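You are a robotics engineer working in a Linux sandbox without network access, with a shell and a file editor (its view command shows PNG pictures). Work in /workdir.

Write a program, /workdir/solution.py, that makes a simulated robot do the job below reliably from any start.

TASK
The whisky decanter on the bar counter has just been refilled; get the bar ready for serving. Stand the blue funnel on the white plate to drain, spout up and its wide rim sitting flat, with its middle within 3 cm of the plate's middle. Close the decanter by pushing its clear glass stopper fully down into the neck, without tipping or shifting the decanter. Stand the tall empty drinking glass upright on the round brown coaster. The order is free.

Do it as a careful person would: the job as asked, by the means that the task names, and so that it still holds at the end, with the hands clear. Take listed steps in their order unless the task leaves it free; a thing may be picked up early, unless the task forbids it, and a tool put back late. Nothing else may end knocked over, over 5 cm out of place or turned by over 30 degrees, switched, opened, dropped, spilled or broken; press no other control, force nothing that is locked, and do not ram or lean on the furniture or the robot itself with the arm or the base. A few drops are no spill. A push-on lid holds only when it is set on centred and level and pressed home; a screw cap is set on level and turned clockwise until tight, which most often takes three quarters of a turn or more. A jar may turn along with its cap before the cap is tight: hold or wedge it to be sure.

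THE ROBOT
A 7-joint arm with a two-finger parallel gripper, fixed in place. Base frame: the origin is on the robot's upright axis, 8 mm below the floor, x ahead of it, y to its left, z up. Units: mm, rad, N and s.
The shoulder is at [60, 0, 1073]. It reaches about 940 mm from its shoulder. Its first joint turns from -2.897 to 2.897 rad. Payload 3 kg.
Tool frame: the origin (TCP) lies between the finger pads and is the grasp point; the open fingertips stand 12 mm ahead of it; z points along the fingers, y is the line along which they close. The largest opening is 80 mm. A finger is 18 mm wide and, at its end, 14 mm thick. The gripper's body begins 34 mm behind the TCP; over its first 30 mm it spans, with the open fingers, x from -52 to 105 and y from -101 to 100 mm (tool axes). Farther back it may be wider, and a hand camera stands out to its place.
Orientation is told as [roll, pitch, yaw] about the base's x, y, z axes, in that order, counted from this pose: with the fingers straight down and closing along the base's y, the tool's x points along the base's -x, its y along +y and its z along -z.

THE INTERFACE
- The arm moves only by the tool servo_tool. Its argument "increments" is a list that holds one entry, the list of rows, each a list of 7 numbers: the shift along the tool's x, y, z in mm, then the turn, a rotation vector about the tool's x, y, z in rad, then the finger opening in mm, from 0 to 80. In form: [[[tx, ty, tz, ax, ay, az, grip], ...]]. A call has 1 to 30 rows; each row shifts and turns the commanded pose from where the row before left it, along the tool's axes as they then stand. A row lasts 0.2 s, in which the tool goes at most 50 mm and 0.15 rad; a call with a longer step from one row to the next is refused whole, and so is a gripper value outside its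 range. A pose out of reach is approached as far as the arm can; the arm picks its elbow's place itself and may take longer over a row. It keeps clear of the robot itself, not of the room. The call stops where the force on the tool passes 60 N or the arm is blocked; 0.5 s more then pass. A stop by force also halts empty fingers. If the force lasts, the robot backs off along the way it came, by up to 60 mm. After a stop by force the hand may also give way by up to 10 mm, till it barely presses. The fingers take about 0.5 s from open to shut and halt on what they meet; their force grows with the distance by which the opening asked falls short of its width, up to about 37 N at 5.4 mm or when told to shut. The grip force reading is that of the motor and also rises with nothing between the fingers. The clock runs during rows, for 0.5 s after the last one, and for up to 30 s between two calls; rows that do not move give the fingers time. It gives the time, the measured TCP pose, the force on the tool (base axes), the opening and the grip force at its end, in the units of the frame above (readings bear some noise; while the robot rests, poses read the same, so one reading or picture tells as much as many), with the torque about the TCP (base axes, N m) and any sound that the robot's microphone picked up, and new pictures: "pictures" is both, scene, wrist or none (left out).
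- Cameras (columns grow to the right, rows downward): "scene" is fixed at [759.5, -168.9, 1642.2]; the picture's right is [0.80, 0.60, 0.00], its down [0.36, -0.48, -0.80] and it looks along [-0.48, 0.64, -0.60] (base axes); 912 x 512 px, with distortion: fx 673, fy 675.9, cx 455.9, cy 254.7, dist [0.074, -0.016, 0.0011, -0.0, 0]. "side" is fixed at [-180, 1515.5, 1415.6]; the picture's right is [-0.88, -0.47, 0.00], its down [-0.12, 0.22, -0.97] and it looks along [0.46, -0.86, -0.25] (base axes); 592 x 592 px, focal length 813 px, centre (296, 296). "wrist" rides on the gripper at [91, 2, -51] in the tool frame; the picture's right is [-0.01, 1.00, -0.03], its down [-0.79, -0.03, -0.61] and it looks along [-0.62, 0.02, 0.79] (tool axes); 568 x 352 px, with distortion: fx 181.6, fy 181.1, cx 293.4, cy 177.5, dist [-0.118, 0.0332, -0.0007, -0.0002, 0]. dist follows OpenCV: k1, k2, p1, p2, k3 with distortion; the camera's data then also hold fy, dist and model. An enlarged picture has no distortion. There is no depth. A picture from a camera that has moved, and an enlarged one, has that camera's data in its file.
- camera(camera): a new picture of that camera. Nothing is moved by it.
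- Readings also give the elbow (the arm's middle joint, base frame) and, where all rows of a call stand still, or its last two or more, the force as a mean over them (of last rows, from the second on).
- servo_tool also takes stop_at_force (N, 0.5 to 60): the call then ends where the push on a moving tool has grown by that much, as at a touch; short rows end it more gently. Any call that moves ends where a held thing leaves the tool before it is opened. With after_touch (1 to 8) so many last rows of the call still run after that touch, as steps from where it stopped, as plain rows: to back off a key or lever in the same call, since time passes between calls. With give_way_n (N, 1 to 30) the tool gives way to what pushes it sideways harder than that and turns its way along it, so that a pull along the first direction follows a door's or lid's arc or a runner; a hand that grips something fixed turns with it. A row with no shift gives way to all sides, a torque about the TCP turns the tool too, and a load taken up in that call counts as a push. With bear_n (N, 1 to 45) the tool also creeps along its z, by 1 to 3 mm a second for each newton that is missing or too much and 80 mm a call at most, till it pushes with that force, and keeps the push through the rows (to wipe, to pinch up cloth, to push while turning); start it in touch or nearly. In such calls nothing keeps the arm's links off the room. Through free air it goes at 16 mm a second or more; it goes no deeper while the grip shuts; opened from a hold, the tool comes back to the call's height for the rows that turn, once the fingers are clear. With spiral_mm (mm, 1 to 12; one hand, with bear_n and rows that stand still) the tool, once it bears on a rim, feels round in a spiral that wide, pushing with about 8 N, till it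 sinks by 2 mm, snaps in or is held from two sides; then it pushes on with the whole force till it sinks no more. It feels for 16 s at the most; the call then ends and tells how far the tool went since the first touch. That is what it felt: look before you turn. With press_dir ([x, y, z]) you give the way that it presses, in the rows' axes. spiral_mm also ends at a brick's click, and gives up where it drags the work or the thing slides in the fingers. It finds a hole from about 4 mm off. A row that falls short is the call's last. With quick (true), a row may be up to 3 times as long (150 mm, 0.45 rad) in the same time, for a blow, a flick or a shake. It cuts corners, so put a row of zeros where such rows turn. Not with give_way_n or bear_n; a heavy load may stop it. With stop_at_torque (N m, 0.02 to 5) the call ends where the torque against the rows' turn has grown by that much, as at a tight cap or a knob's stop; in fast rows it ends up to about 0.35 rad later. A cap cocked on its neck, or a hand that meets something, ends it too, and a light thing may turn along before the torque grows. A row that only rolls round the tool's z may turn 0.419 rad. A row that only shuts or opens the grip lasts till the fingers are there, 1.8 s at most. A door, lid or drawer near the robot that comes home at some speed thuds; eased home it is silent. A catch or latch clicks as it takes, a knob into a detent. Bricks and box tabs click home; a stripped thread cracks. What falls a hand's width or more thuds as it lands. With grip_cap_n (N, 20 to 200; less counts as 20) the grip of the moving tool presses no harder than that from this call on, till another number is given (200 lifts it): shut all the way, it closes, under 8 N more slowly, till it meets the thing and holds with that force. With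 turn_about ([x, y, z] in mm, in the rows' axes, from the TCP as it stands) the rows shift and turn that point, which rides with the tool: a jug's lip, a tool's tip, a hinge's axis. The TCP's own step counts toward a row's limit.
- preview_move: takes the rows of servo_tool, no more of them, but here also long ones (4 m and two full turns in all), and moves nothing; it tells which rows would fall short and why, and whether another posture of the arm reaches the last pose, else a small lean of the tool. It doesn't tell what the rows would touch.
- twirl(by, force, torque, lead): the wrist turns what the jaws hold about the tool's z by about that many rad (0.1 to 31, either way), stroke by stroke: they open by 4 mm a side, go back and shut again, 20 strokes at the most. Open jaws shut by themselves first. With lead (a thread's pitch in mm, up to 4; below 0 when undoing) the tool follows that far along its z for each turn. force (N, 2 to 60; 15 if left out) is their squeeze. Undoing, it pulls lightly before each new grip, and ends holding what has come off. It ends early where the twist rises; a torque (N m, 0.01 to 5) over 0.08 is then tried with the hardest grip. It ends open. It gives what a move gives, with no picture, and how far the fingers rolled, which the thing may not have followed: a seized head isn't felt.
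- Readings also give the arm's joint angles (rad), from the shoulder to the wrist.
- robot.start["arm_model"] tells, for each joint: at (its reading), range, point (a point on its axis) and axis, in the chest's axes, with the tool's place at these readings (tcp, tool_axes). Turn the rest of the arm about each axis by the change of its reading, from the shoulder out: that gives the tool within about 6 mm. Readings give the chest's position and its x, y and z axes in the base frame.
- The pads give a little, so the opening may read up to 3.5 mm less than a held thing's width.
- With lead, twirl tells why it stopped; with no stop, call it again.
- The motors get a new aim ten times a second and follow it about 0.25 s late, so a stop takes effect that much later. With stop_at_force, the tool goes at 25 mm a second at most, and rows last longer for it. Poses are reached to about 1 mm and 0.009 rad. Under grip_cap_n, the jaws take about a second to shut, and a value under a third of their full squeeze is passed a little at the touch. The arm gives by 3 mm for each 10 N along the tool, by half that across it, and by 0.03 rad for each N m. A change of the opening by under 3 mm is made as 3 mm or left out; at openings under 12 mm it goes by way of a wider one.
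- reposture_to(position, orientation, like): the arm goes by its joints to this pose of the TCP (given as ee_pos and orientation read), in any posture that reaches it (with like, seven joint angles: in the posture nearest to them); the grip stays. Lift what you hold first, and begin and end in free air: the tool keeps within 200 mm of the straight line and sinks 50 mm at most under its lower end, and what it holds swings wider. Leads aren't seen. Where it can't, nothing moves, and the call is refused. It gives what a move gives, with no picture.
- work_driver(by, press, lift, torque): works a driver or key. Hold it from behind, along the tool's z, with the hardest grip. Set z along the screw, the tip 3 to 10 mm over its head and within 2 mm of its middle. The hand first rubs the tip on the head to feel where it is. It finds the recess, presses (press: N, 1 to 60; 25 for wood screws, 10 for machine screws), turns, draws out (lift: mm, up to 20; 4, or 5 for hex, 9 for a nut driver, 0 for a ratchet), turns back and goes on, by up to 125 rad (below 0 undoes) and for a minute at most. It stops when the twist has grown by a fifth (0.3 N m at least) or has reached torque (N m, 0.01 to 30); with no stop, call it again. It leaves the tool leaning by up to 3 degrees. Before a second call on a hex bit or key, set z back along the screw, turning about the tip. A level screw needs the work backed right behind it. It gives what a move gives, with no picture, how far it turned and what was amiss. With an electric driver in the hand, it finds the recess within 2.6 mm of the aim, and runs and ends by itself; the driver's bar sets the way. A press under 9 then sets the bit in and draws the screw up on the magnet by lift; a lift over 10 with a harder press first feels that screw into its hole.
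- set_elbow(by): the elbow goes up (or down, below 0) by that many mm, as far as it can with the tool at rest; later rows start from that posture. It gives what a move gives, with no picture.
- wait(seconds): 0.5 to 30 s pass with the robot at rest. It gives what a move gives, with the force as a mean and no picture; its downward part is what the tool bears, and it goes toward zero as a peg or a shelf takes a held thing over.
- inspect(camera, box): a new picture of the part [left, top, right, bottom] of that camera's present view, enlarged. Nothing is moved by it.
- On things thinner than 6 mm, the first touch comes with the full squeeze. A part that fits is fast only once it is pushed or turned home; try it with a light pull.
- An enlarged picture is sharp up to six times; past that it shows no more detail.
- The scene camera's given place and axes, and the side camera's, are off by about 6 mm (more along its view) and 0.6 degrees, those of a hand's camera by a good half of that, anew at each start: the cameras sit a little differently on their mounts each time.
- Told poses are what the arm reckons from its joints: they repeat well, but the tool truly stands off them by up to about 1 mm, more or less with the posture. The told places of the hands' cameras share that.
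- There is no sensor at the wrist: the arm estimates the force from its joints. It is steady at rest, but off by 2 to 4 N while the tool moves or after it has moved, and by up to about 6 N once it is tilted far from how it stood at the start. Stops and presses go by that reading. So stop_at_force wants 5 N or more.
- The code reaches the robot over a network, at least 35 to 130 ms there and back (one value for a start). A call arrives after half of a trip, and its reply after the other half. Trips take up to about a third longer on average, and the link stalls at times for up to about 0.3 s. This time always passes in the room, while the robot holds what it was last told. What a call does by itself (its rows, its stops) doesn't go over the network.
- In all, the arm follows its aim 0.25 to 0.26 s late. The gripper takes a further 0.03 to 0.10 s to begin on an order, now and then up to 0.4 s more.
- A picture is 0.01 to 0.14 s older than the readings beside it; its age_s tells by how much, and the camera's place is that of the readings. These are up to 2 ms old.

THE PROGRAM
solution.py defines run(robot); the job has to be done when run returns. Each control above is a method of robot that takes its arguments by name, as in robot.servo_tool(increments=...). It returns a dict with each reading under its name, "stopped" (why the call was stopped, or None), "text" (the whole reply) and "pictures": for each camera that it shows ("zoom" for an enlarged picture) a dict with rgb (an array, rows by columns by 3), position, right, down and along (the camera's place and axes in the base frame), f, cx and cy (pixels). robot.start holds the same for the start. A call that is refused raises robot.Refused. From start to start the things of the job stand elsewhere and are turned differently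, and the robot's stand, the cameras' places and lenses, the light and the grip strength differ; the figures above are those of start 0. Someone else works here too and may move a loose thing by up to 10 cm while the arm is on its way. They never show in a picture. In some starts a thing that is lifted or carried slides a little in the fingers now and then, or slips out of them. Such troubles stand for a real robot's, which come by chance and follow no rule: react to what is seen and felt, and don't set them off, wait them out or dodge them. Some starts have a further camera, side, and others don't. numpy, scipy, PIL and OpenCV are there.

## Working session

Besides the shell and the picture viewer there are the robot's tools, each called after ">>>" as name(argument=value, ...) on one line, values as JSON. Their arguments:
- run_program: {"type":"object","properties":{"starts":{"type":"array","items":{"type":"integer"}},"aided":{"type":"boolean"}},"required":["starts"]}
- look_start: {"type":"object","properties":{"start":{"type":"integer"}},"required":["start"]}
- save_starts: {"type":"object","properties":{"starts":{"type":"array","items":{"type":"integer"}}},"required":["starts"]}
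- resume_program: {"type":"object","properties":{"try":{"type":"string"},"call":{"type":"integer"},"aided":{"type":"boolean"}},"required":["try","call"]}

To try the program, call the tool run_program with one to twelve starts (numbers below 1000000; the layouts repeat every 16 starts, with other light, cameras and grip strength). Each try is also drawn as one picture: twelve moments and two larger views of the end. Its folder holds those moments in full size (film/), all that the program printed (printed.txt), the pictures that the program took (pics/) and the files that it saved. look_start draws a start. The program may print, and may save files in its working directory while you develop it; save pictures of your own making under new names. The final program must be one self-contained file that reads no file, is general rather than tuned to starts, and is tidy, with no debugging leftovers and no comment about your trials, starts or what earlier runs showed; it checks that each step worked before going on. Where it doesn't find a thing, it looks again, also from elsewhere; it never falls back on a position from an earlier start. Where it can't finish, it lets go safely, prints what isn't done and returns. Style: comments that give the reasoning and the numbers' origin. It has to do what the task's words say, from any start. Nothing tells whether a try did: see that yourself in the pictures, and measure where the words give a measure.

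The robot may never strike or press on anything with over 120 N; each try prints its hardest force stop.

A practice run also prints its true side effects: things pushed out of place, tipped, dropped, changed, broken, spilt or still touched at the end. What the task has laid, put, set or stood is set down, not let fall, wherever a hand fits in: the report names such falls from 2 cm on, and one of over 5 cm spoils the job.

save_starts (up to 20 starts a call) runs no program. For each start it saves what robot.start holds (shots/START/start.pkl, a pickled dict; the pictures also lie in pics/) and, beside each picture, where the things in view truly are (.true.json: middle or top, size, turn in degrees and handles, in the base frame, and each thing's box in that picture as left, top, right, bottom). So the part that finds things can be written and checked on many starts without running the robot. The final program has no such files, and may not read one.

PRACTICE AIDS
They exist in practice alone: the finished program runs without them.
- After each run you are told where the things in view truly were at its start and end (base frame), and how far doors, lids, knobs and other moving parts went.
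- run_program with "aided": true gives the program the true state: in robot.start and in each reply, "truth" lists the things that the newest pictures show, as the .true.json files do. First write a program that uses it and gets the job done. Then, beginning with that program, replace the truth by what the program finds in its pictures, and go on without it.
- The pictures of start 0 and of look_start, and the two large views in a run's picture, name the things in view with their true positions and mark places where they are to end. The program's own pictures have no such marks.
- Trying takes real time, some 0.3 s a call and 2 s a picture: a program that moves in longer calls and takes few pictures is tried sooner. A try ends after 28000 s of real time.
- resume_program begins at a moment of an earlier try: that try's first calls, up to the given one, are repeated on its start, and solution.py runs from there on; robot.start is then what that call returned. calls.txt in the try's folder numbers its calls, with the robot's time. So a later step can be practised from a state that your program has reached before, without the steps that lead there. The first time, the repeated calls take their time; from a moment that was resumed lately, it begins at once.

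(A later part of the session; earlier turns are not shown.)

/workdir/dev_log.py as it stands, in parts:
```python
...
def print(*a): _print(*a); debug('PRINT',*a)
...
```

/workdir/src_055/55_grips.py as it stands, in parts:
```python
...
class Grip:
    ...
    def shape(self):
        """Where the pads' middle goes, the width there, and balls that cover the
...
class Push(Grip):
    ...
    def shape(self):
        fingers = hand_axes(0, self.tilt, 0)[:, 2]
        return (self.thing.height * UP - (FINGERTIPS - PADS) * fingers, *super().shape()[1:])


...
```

```bash
cd /workdir && python3 -c "
import cv2,numpy as np
d='runs/055_start237/pics/'
im=[cv2.imread(d+'%03d_zoom.png'%k) for k in (86,101,103,107,109,110,111,119,121)]
o=[]
for i in im:
    s=min(600/i.shape[1],372/i.shape[0]);i=cv2.resize(i,None,fx=s,fy=s);c=np.zeros((372,600,3),np.uint8);c[:i.shape[0],:i.shape[1]]=i[:372,:600];o.append(c)
cv2.imwrite('v/s237.png',np.vstack([np.hstack(o[k:k+3]) for k in (0,3,6)]))"
```

```text
(no output)
```

View /workdir/v/s237.png

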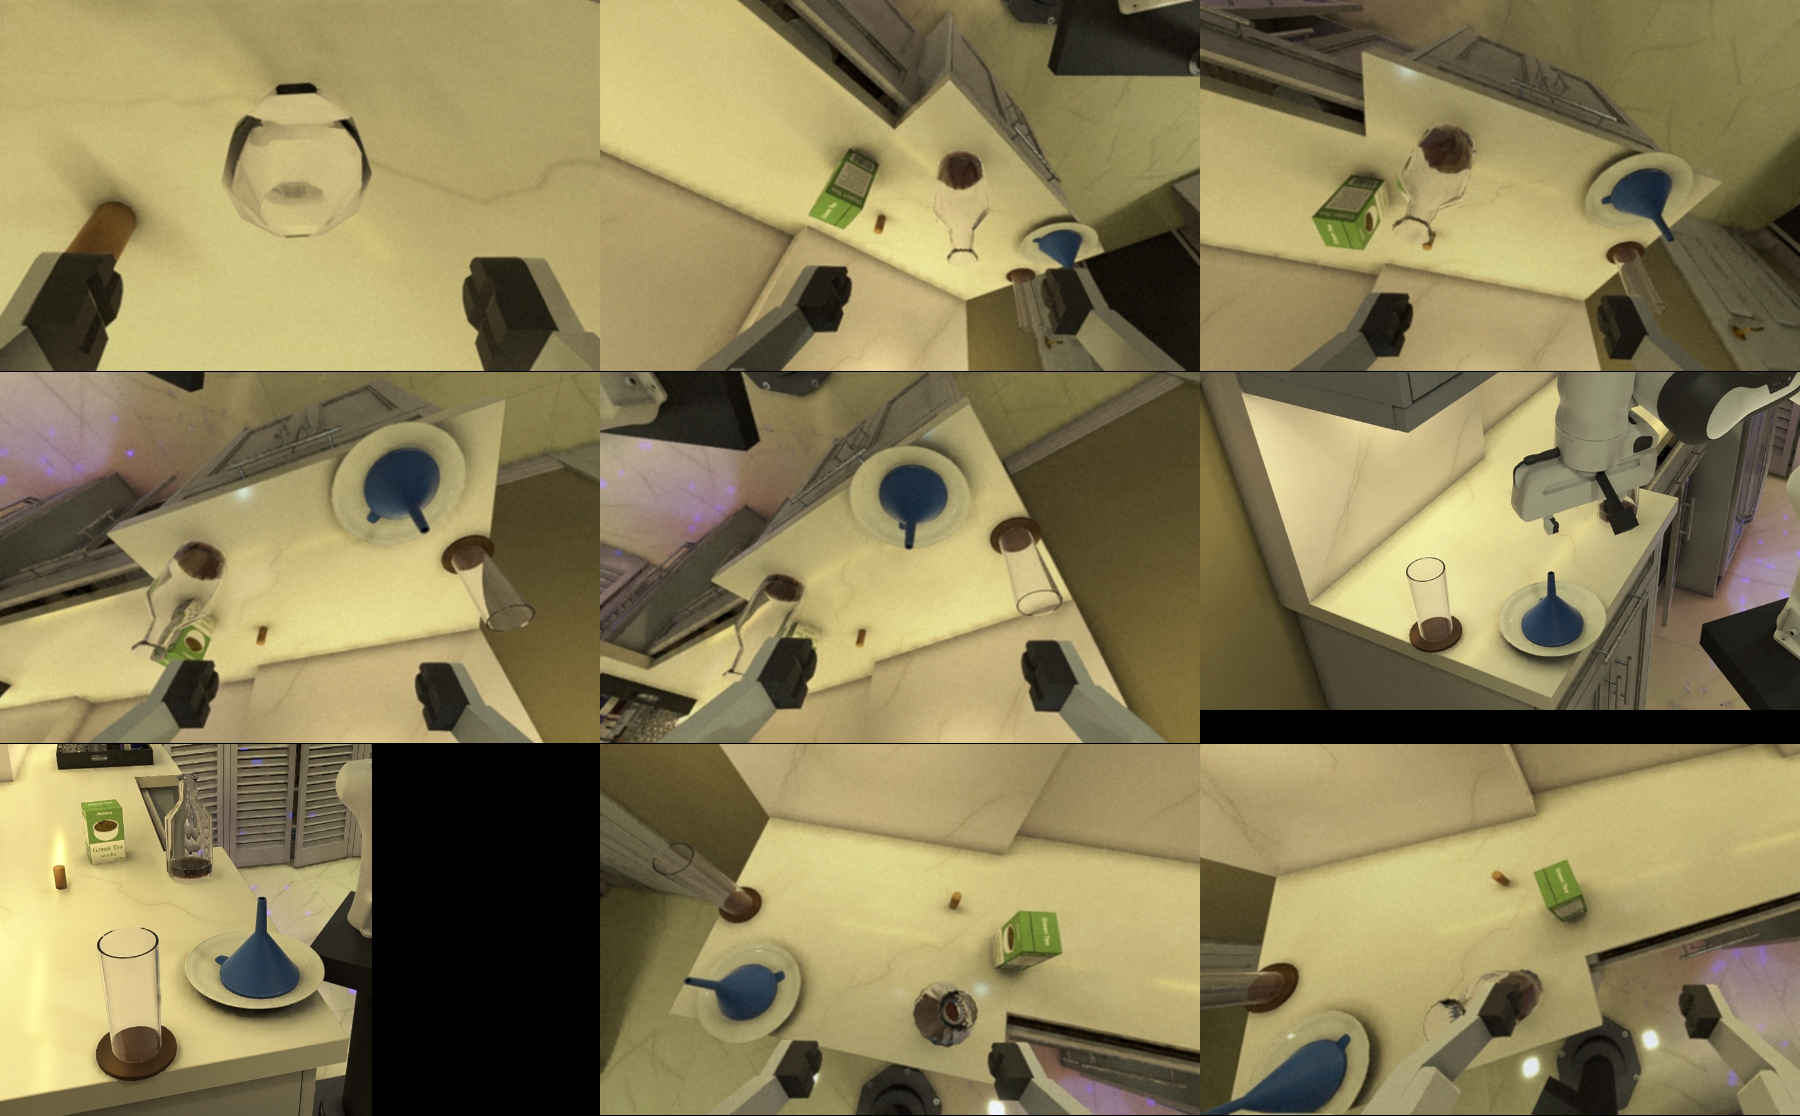

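```bash
cd /workdir && cmp solution.py final_055.py
```

```text
(no output)
```

>>> run_program(starts=[248,249,250,251,252,253,254,255,256,257,258,259])

```text
start 248: the program ran to its end; ended at 231 s after 119 calls; force stops 0; side effects: none; picture: runs/057_start248/film.png
truly, at the start (base frame, mm): funnel middle [246.0, 412.0, 979.0], turned 141.0 degrees; side plate middle [69.0, 667.0, 926.0], turned -48.0 degrees; crystal decanter middle [389.0, 294.0, 1020.0], turned -180.0 degrees; highball glass middle [407.0, 609.0, 989.0], turned 143.0 degrees; coaster middle [393.0, 815.0, 920.0], turned 69.0 degrees; decanter stopper middle [473.0, 458.0, 954.0], turned -44.0 degrees
truly, at the end (base frame, mm): funnel middle [69.0, 668.0, 985.0], turned -170.0 degrees; side plate middle [69.0, 667.0, 926.0], turned -48.0 degrees; crystal decanter middle [389.0, 294.0, 1020.0], turned -180.0 degrees; highball glass middle [395.0, 817.0, 996.0], turned 141.0 degrees; coaster middle [393.0, 815.0, 920.0], turned 69.0 degrees; decanter stopper middle [389.0, 294.0, 1139.0], turned -18.0 degrees; whisky tumbler middle [316.0, 749.0, 1453.0], turned -34.0 degrees; whisky tumbler middle [397.0, 669.0, 1453.0], turned -49.0 degrees
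truly, parts that move: left bar cabinet drawer slides from 0 (shut) to 408 (open) mm: 0 at the start, 0 to 0 on the way, 0 at the end
The bar is ready.

start 249: the program ran to its end; ended at 251 s after 128 calls; force stops 0; side effects: none; picture: runs/057_start249/film.png
truly, at the start (base frame, mm): funnel middle [501.0, 88.0, 971.0], turned -162.0 degrees; side plate middle [457.0, 367.0, 919.0], turned 137.0 degrees; crystal decanter middle [635.0, -28.0, 1012.0], turned -170.0 degrees; highball glass middle [698.0, 228.0, 981.0], turned -176.0 degrees; coaster middle [657.0, 557.0, 912.0], turned 17.0 degrees; whisky tumbler middle [788.0, 181.0, 1446.0], turned -49.0 degrees
truly, at the end (base frame, mm): funnel middle [455.0, 369.0, 977.0], turned -130.0 degrees; side plate middle [457.0, 367.0, 919.0], turned 137.0 degrees; crystal decanter middle [636.0, -27.0, 1012.0], turned -170.0 degrees; highball glass middle [657.0, 558.0, 988.0], turned -148.0 degrees; coaster middle [657.0, 557.0, 912.0], turned 17.0 degrees; decanter stopper middle [636.0, -27.0, 1132.0], turned 83.0 degrees
truly, parts that move: left bar cabinet drawer slides from 0 (shut) to 408 (open) mm: 0 at the start, 0 to 0 on the way, 0 at the end; middle bar cabinet drawer slides from 0 (shut) to 334 (open) mm: 0 at the start, 0 to 0 on the way, 0 at the end
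The bar is ready.

start 250: the program ran to its end; ended at 230 s after 118 calls; force stops 0; side effects: none; picture: runs/057_start250/film.png
truly, at the start (base frame, mm): funnel middle [341.0, 504.0, 969.0], turned -130.0 degrees; side plate middle [106.0, 456.0, 916.0], turned -120.0 degrees; crystal decanter middle [563.0, 410.0, 1010.0], turned -177.0 degrees; highball glass middle [321.0, 678.0, 979.0], turned -12.0 degrees; coaster middle [169.0, 755.0, 910.0], turned -114.0 degrees; decanter stopper middle [491.0, 558.0, 944.0], turned -7.0 degrees
truly, at the end (base frame, mm): funnel middle [106.0, 457.0, 975.0], turned -111.0 degrees; side plate middle [106.0, 456.0, 916.0], turned -120.0 degrees; crystal decanter middle [563.0, 410.0, 1010.0], turned -177.0 degrees; highball glass middle [168.0, 755.0, 986.0], turned -19.0 degrees; coaster middle [169.0, 755.0, 910.0], turned -114.0 degrees; salt jar middle [42.0, 663.0, 1000.0], turned 128.0 degrees; decanter stopper middle [563.0, 410.0, 1129.0], turned -15.0 degrees
truly, parts that move: left bar cabinet drawer slides from 0 (shut) to 408 (open) mm: 0 at the start, 0 to 0 on the way, 0 at the end
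The bar is ready.

start 251: the program ran to its end; ended at 323 s after 164 calls; force stops 0; side effects: none; picture: runs/057_start251/film.png
truly, at the start (base frame, mm): funnel middle [313.0, 320.0, 978.0], turned -51.0 degrees; side plate middle [152.0, 461.0, 926.0], turned -39.0 degrees; crystal decanter middle [456.0, 143.0, 1019.0], turned -142.0 degrees; highball glass middle [419.0, 535.0, 988.0], turned -77.0 degrees; coaster middle [242.0, 726.0, 919.0], turned 83.0 degrees; decanter stopper middle [528.0, 339.0, 954.0], turned -39.0 degrees; succulent middle [648.0, 310.0, 968.0], turned -158.0 degrees
truly, at the end (base frame, mm): funnel middle [152.0, 463.0, 984.0], turned -26.0 degrees; side plate middle [152.0, 462.0, 926.0], turned -39.0 degrees; crystal decanter middle [456.0, 143.0, 1019.0], turned -142.0 degrees; highball glass middle [243.0, 726.0, 995.0], turned -53.0 degrees; coaster middle [242.0, 726.0, 919.0], turned 83.0 degrees; decanter stopper middle [456.0, 143.0, 1139.0], turned -53.0 degrees; whisky tumbler middle [433.0, 542.0, 1453.0], turned -44.0 degrees
truly, parts that move: left glass cabinet right door turns from 0 (shut) to 92 (open) degrees: 0 at the start, 0 to 0 on the way, 0 at the end; left glass cabinet left door turns from 0 (shut) to 92 (open) degrees: 0 at the start, 0 to 0 on the way, 0 at the end; left bar cabinet drawer slides from 0 (shut) to 408 (open) mm: 0 at the start, 0 to 0 on the way, 0 at the end
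Looking again, because the stopper slipped out of the fingers.
The bar is ready.

start 252: the program ran to its end; ended at 247 s after 121 calls; force stops 0; side effects: none; picture: runs/057_start252/film.png
truly, at the start (base frame, mm): funnel middle [514.0, 135.0, 985.0], turned 114.0 degrees; side plate middle [588.0, 384.0, 933.0], turned -146.0 degrees; crystal decanter middle [533.0, -53.0, 1027.0], turned 65.0 degrees; highball glass middle [740.0, 183.0, 996.0], turned 86.0 degrees; coaster middle [864.0, 290.0, 926.0], turned -170.0 degrees
truly, at the end (base frame, mm): funnel middle [588.0, 384.0, 992.0], turned 149.0 degrees; side plate middle [588.0, 384.0, 933.0], turned -146.0 degrees; crystal decanter middle [534.0, -52.0, 1027.0], turned 65.0 degrees; highball glass middle [863.0, 288.0, 1003.0], turned 90.0 degrees; coaster middle [864.0, 290.0, 926.0], turned -170.0 degrees; decanter stopper middle [534.0, -52.0, 1146.0], turned -70.0 degrees; whisky tumbler middle [783.0, 313.0, 1460.0], turned -80.0 degrees; whisky tumbler middle [783.0, 199.0, 1460.0], turned -95.0 degrees
truly, parts that move: left bar cabinet drawer slides from 0 (shut) to 408 (open) mm: 0 at the start, 0 to 0 on the way, 0 at the end
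The bar is ready.

start 253: the program ran to its end; ended at 248 s after 122 calls; force stops 0; side effects: none; picture: runs/057_start253/film.png
truly, at the start (base frame, mm): funnel middle [245.0, 435.0, 987.0], turned -48.0 degrees; side plate middle [116.0, 594.0, 934.0], turned 38.0 degrees; crystal decanter middle [384.0, 334.0, 1028.0], turned 144.0 degrees; highball glass middle [441.0, 589.0, 997.0], turned -38.0 degrees; coaster middle [173.0, 801.0, 928.0], turned 123.0 degrees; whisky tumbler middle [425.0, 652.0, 1461.0], turned -53.0 degrees; whisky tumbler middle [348.0, 737.0, 1461.0], turned -38.0 degrees; whisky tumbler middle [504.0, 565.0, 1461.0], turned -45.0 degrees; whisky tumbler middle [272.0, 824.0, 1461.0], turned -56.0 degrees; whisky tumbler middle [581.0, 480.0, 1461.0], turned -40.0 degrees; decanter stopper middle [486.0, 436.0, 962.0], turned -48.0 degrees
truly, at the end (base frame, mm): funnel middle [116.0, 595.0, 993.0], turned -9.0 degrees; side plate middle [116.0, 594.0, 934.0], turned 38.0 degrees; crystal decanter middle [385.0, 333.0, 1028.0], turned 144.0 degrees; highball glass middle [173.0, 798.0, 1004.0], turned -22.0 degrees; coaster middle [173.0, 801.0, 928.0], turned 123.0 degrees; decanter stopper middle [385.0, 333.0, 1147.0], turned 179.0 degrees; whisky tumbler middle [348.0, 737.0, 1461.0], turned -38.0 degrees; whisky tumbler middle [425.0, 652.0, 1461.0], turned -53.0 degrees; whisky tumbler middle [272.0, 824.0, 1461.0], turned -56.0 degrees
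truly, parts that move: left bar cabinet drawer slides from 0 (shut) to 408 (open) mm: 0 at the start, 0 to 0 on the way, 0 at the end
The bar is ready.

start 254: the program ran to its end; ended at 299 s after 144 calls; force stops 0; side effects: none; picture: runs/057_start254/film.png
truly, at the start (base frame, mm): funnel middle [281.0, 240.0, 972.0], turned -102.0 degrees; side plate middle [99.0, 523.0, 919.0], turned -125.0 degrees; crystal decanter middle [427.0, 134.0, 1013.0], turned 91.0 degrees; highball glass middle [394.0, 496.0, 982.0], turned -25.0 degrees; coaster middle [218.0, 701.0, 913.0], turned 62.0 degrees; decanter stopper middle [474.0, 309.0, 947.0], turned -42.0 degrees
truly, at the end (base frame, mm): funnel middle [99.0, 524.0, 978.0], turned 27.0 degrees; side plate middle [99.0, 523.0, 919.0], turned -125.0 degrees; crystal decanter middle [427.0, 133.0, 1013.0], turned 91.0 degrees; highball glass middle [215.0, 701.0, 989.0], turned -13.0 degrees; coaster middle [218.0, 701.0, 913.0], turned 62.0 degrees; decanter stopper middle [427.0, 133.0, 1132.0], turned -40.0 degrees
truly, parts that move: left glass cabinet right door turns from 0 (shut) to 92 (open) degrees: 0 at the start, 0 to 0 on the way, 0 at the end; left glass cabinet left door turns from 0 (shut) to 92 (open) degrees: 11.7 at the start, 11.7 to 11.7 on the way, 11.7 at the end; left bar cabinet drawer slides from 0 (shut) to 408 (open) mm: 0 at the start, 0 to 0 on the way, 0 at the end
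The bar is ready.

start 255: the program ran to its end; ended at 254 s after 129 calls; force stops 0; side effects: none; picture: runs/057_start255/film.png
truly, at the start (base frame, mm): funnel middle [465.0, 120.0, 975.0], turned 68.0 degrees; side plate middle [509.0, 359.0, 923.0], turned -179.0 degrees; crystal decanter middle [444.0, -81.0, 1016.0], turned -137.0 degrees; highball glass middle [683.0, 162.0, 985.0], turned 125.0 degrees; coaster middle [703.0, 416.0, 916.0], turned -32.0 degrees
truly, at the end (base frame, mm): funnel middle [508.0, 358.0, 982.0], turned 158.0 degrees; side plate middle [509.0, 359.0, 923.0], turned -179.0 degrees; crystal decanter middle [444.0, -82.0, 1016.0], turned -137.0 degrees; highball glass middle [701.0, 415.0, 992.0], turned 133.0 degrees; coaster middle [703.0, 416.0, 916.0], turned -32.0 degrees; decanter stopper middle [444.0, -82.0, 1136.0], turned -89.0 degrees
truly, parts that move: left bar cabinet drawer slides from 0 (shut) to 408 (open) mm: 0 at the start, 0 to 0 on the way, 0 at the end
The bar is ready.

start 256: the program ran to its end; ended at 252 s after 128 calls; force stops 0; side effects: none; picture: runs/057_start256/film.png
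truly, at the start (base frame, mm): funnel middle [325.0, 342.0, 985.0], turned -136.0 degrees; side plate middle [244.0, 553.0, 932.0], turned 112.0 degrees; crystal decanter middle [447.0, 209.0, 1026.0], turned -73.0 degrees; highball glass middle [479.0, 551.0, 995.0], turned -47.0 degrees; coaster middle [576.0, 670.0, 926.0], turned 151.0 degrees; whisky tumbler middle [491.0, 591.0, 1460.0], turned -55.0 degrees; whisky tumbler middle [418.0, 679.0, 1460.0], turned -40.0 degrees; whisky tumbler middle [567.0, 501.0, 1460.0], turned -47.0 degrees
truly, at the end (base frame, mm): funnel middle [245.0, 554.0, 991.0], turned -42.0 degrees; side plate middle [244.0, 553.0, 932.0], turned 112.0 degrees; crystal decanter middle [447.0, 209.0, 1026.0], turned -73.0 degrees; highball glass middle [578.0, 667.0, 1002.0], turned 40.0 degrees; coaster middle [576.0, 670.0, 926.0], turned 151.0 degrees; decanter stopper middle [447.0, 209.0, 1145.0], turned -12.0 degrees; whisky tumbler middle [418.0, 679.0, 1460.0], turned -40.0 degrees; whisky tumbler middle [491.0, 591.0, 1460.0], turned -55.0 degrees
truly, parts that move: left bar cabinet drawer slides from 0 (shut) to 408 (open) mm: 0 at the start, 0 to 0 on the way, 0 at the end
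The bar is ready.

start 257: the program ran to its end; ended at 203 s after 106 calls; force stops 0; side effects: none; picture: runs/057_start257/film.png
truly, at the start (base frame, mm): funnel middle [386.0, 506.0, 968.0], turned 76.0 degrees; side plate middle [130.0, 543.0, 915.0], turned -27.0 degrees; crystal decanter middle [541.0, 448.0, 1009.0], turned 42.0 degrees; highball glass middle [272.0, 745.0, 978.0], turned 170.0 degrees; coaster middle [114.0, 755.0, 909.0], turned -28.0 degrees; bitters bottle middle [338.0, 641.0, 970.0], turned -10.0 degrees
truly, at the end (base frame, mm): funnel middle [130.0, 543.0, 974.0], turned 106.0 degrees; side plate middle [129.0, 543.0, 915.0], turned -27.0 degrees; crystal decanter middle [541.0, 447.0, 1009.0], turned 42.0 degrees; highball glass middle [115.0, 752.0, 985.0], turned 176.0 degrees; coaster middle [114.0, 755.0, 909.0], turned -28.0 degrees; decanter stopper middle [541.0, 447.0, 1128.0], turned 1.0 degrees; bitters bottle middle [338.0, 641.0, 970.0], turned -10.0 degrees
truly, parts that move: left bar cabinet drawer slides from 0 (shut) to 408 (open) mm: 52.2 at the start, 52.2 to 52.2 on the way, 52.2 at the end
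The bar is ready.

start 258: the program ran to its end; ended at 236 s after 114 calls; force stops 0; side effects: none; picture: runs/057_start258/film.png
truly, at the start (base frame, mm): funnel middle [333.0, 453.0, 974.0], turned 65.0 degrees; side plate middle [204.0, 611.0, 922.0], turned -49.0 degrees; crystal decanter middle [443.0, 275.0, 1015.0], turned 89.0 degrees; highball glass middle [468.0, 569.0, 984.0], turned -58.0 degrees; coaster middle [391.0, 689.0, 915.0], turned -94.0 degrees; whisky tumbler middle [423.0, 729.0, 1449.0], turned -40.0 degrees; decanter stopper middle [554.0, 425.0, 950.0], turned -49.0 degrees
truly, at the end (base frame, mm): funnel middle [203.0, 612.0, 980.0], turned 83.0 degrees; side plate middle [204.0, 611.0, 922.0], turned -49.0 degrees; crystal decanter middle [443.0, 275.0, 1015.0], turned 89.0 degrees; highball glass middle [390.0, 689.0, 991.0], turned -53.0 degrees; coaster middle [391.0, 688.0, 915.0], turned -94.0 degrees; decanter stopper middle [443.0, 275.0, 1135.0], turned 11.0 degrees; whisky tumbler middle [423.0, 729.0, 1449.0], turned -40.0 degrees; whisky tumbler middle [349.0, 817.0, 1449.0], turned -57.0 degrees
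truly, parts that move: left bar cabinet drawer slides from 0 (shut) to 408 (open) mm: 0 at the start, 0 to 0 on the way, 0 at the end
The bar is ready.

start 259: the program ran to its end; ended at 232 s after 123 calls; force stops 0; side effects: none; picture: runs/057_start259/film.png
truly, at the start (base frame, mm): funnel middle [410.0, 299.0, 976.0], turned -24.0 degrees; side plate middle [237.0, 559.0, 923.0], turned 32.0 degrees; crystal decanter middle [498.0, 171.0, 1017.0], turned -140.0 degrees; highball glass middle [487.0, 546.0, 986.0], turned 135.0 degrees; coaster middle [344.0, 742.0, 917.0], turned -161.0 degrees; kitchen roll middle [755.0, 130.0, 1028.0], turned -45.0 degrees; decanter stopper middle [576.0, 369.0, 951.0], turned -51.0 degrees
truly, at the end (base frame, mm): funnel middle [237.0, 561.0, 982.0], turned 38.0 degrees; side plate middle [237.0, 559.0, 923.0], turned 32.0 degrees; crystal decanter middle [498.0, 172.0, 1017.0], turned -140.0 degrees; highball glass middle [343.0, 743.0, 993.0], turned 151.0 degrees; coaster middle [344.0, 742.0, 917.0], turned -161.0 degrees; decanter stopper middle [498.0, 172.0, 1136.0], turned -65.0 degrees
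truly, parts that move: left bar cabinet drawer slides from 0 (shut) to 408 (open) mm: 0 at the start, 0 to 0 on the way, 0 at the end
The bar is ready.
```

View /workdir/runs/057_start251/film.png

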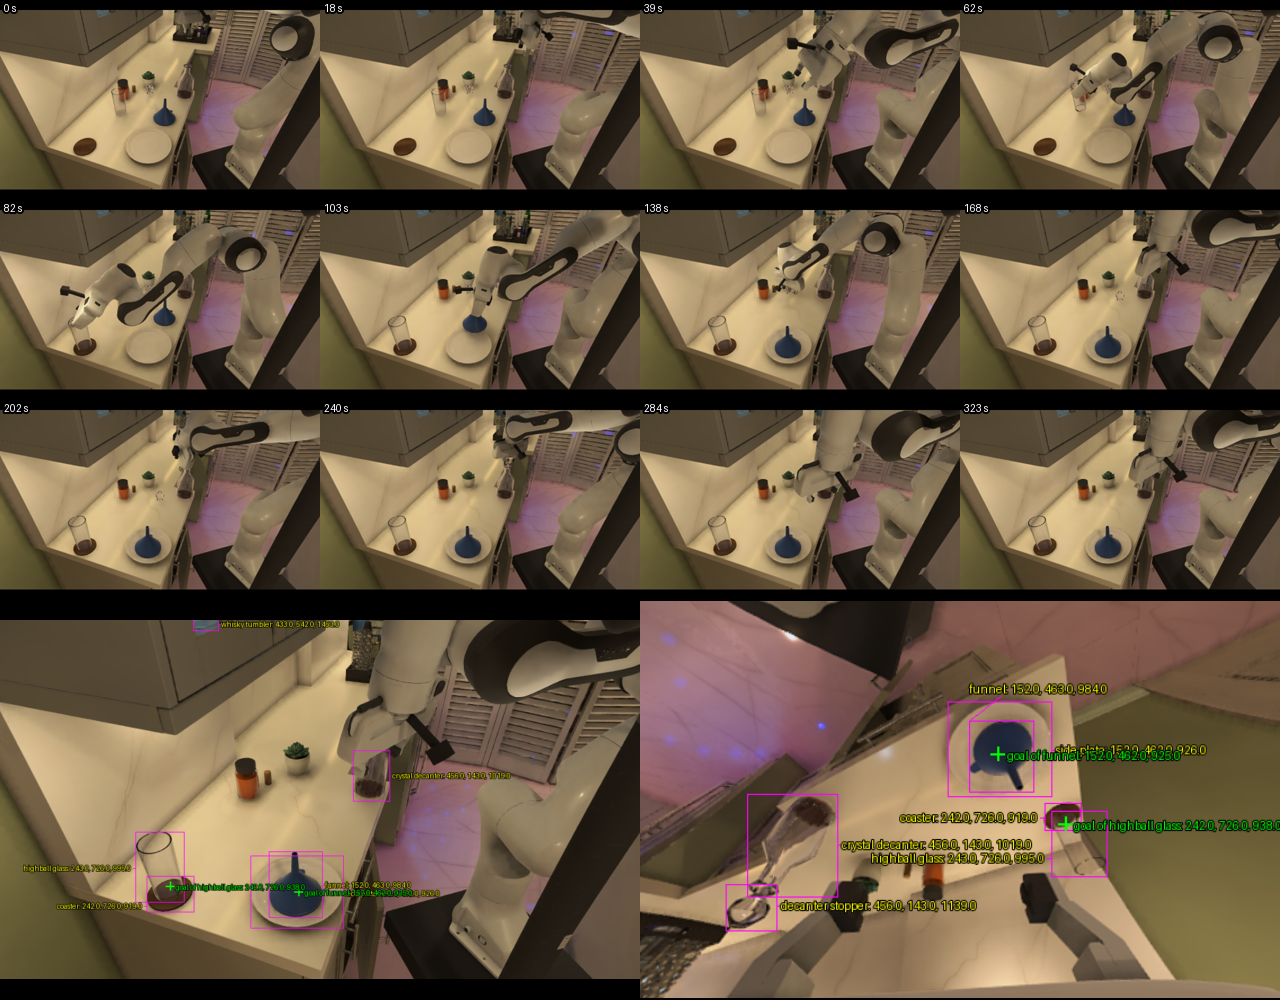

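```bash
cd /workdir && cmp solution.py runs/057_start259/solution.py && echo same; grep -n "^import\|^from\|print(" solution.py; grep -c "debug\|truth\|open(\|pickle" solution.py; python3 - <<'E'
import ast,re
s=open('solution.py').read();t=ast.parse(s)
names=[n.name for n in ast.walk(t) if isinstance(n,(ast.FunctionDef,ast.ClassDef))]+[x.id for n in t.body if isinstance(n,ast.Assign) for tg in n.targets for x in ast.walk(tg) if isinstance(x,ast.Name)]
print('unused:',[n for n in names if len(re.findall(r'\b'+n+r'\b',s))<2])
E
```

```text
same
13:from contextlib import suppress
14:from itertools import product
16:import cv2
17:import numpy as np
18:from scipy import ndimage
19:from scipy.spatial.transform import Rotation
1504:        print("Not found:", ", ".join(name for name in PROFILES if name not in self.things))
1853:            print(f"Looking again, because {trouble}.")
1866:        print(f"Giving up, because {trouble}.")
1868:        print(f"Not done: the {name} is not in its place at the {SEATS[name][0]}.")
1870:        print("The bar is ready.")
0
unused: ['TILT']
```

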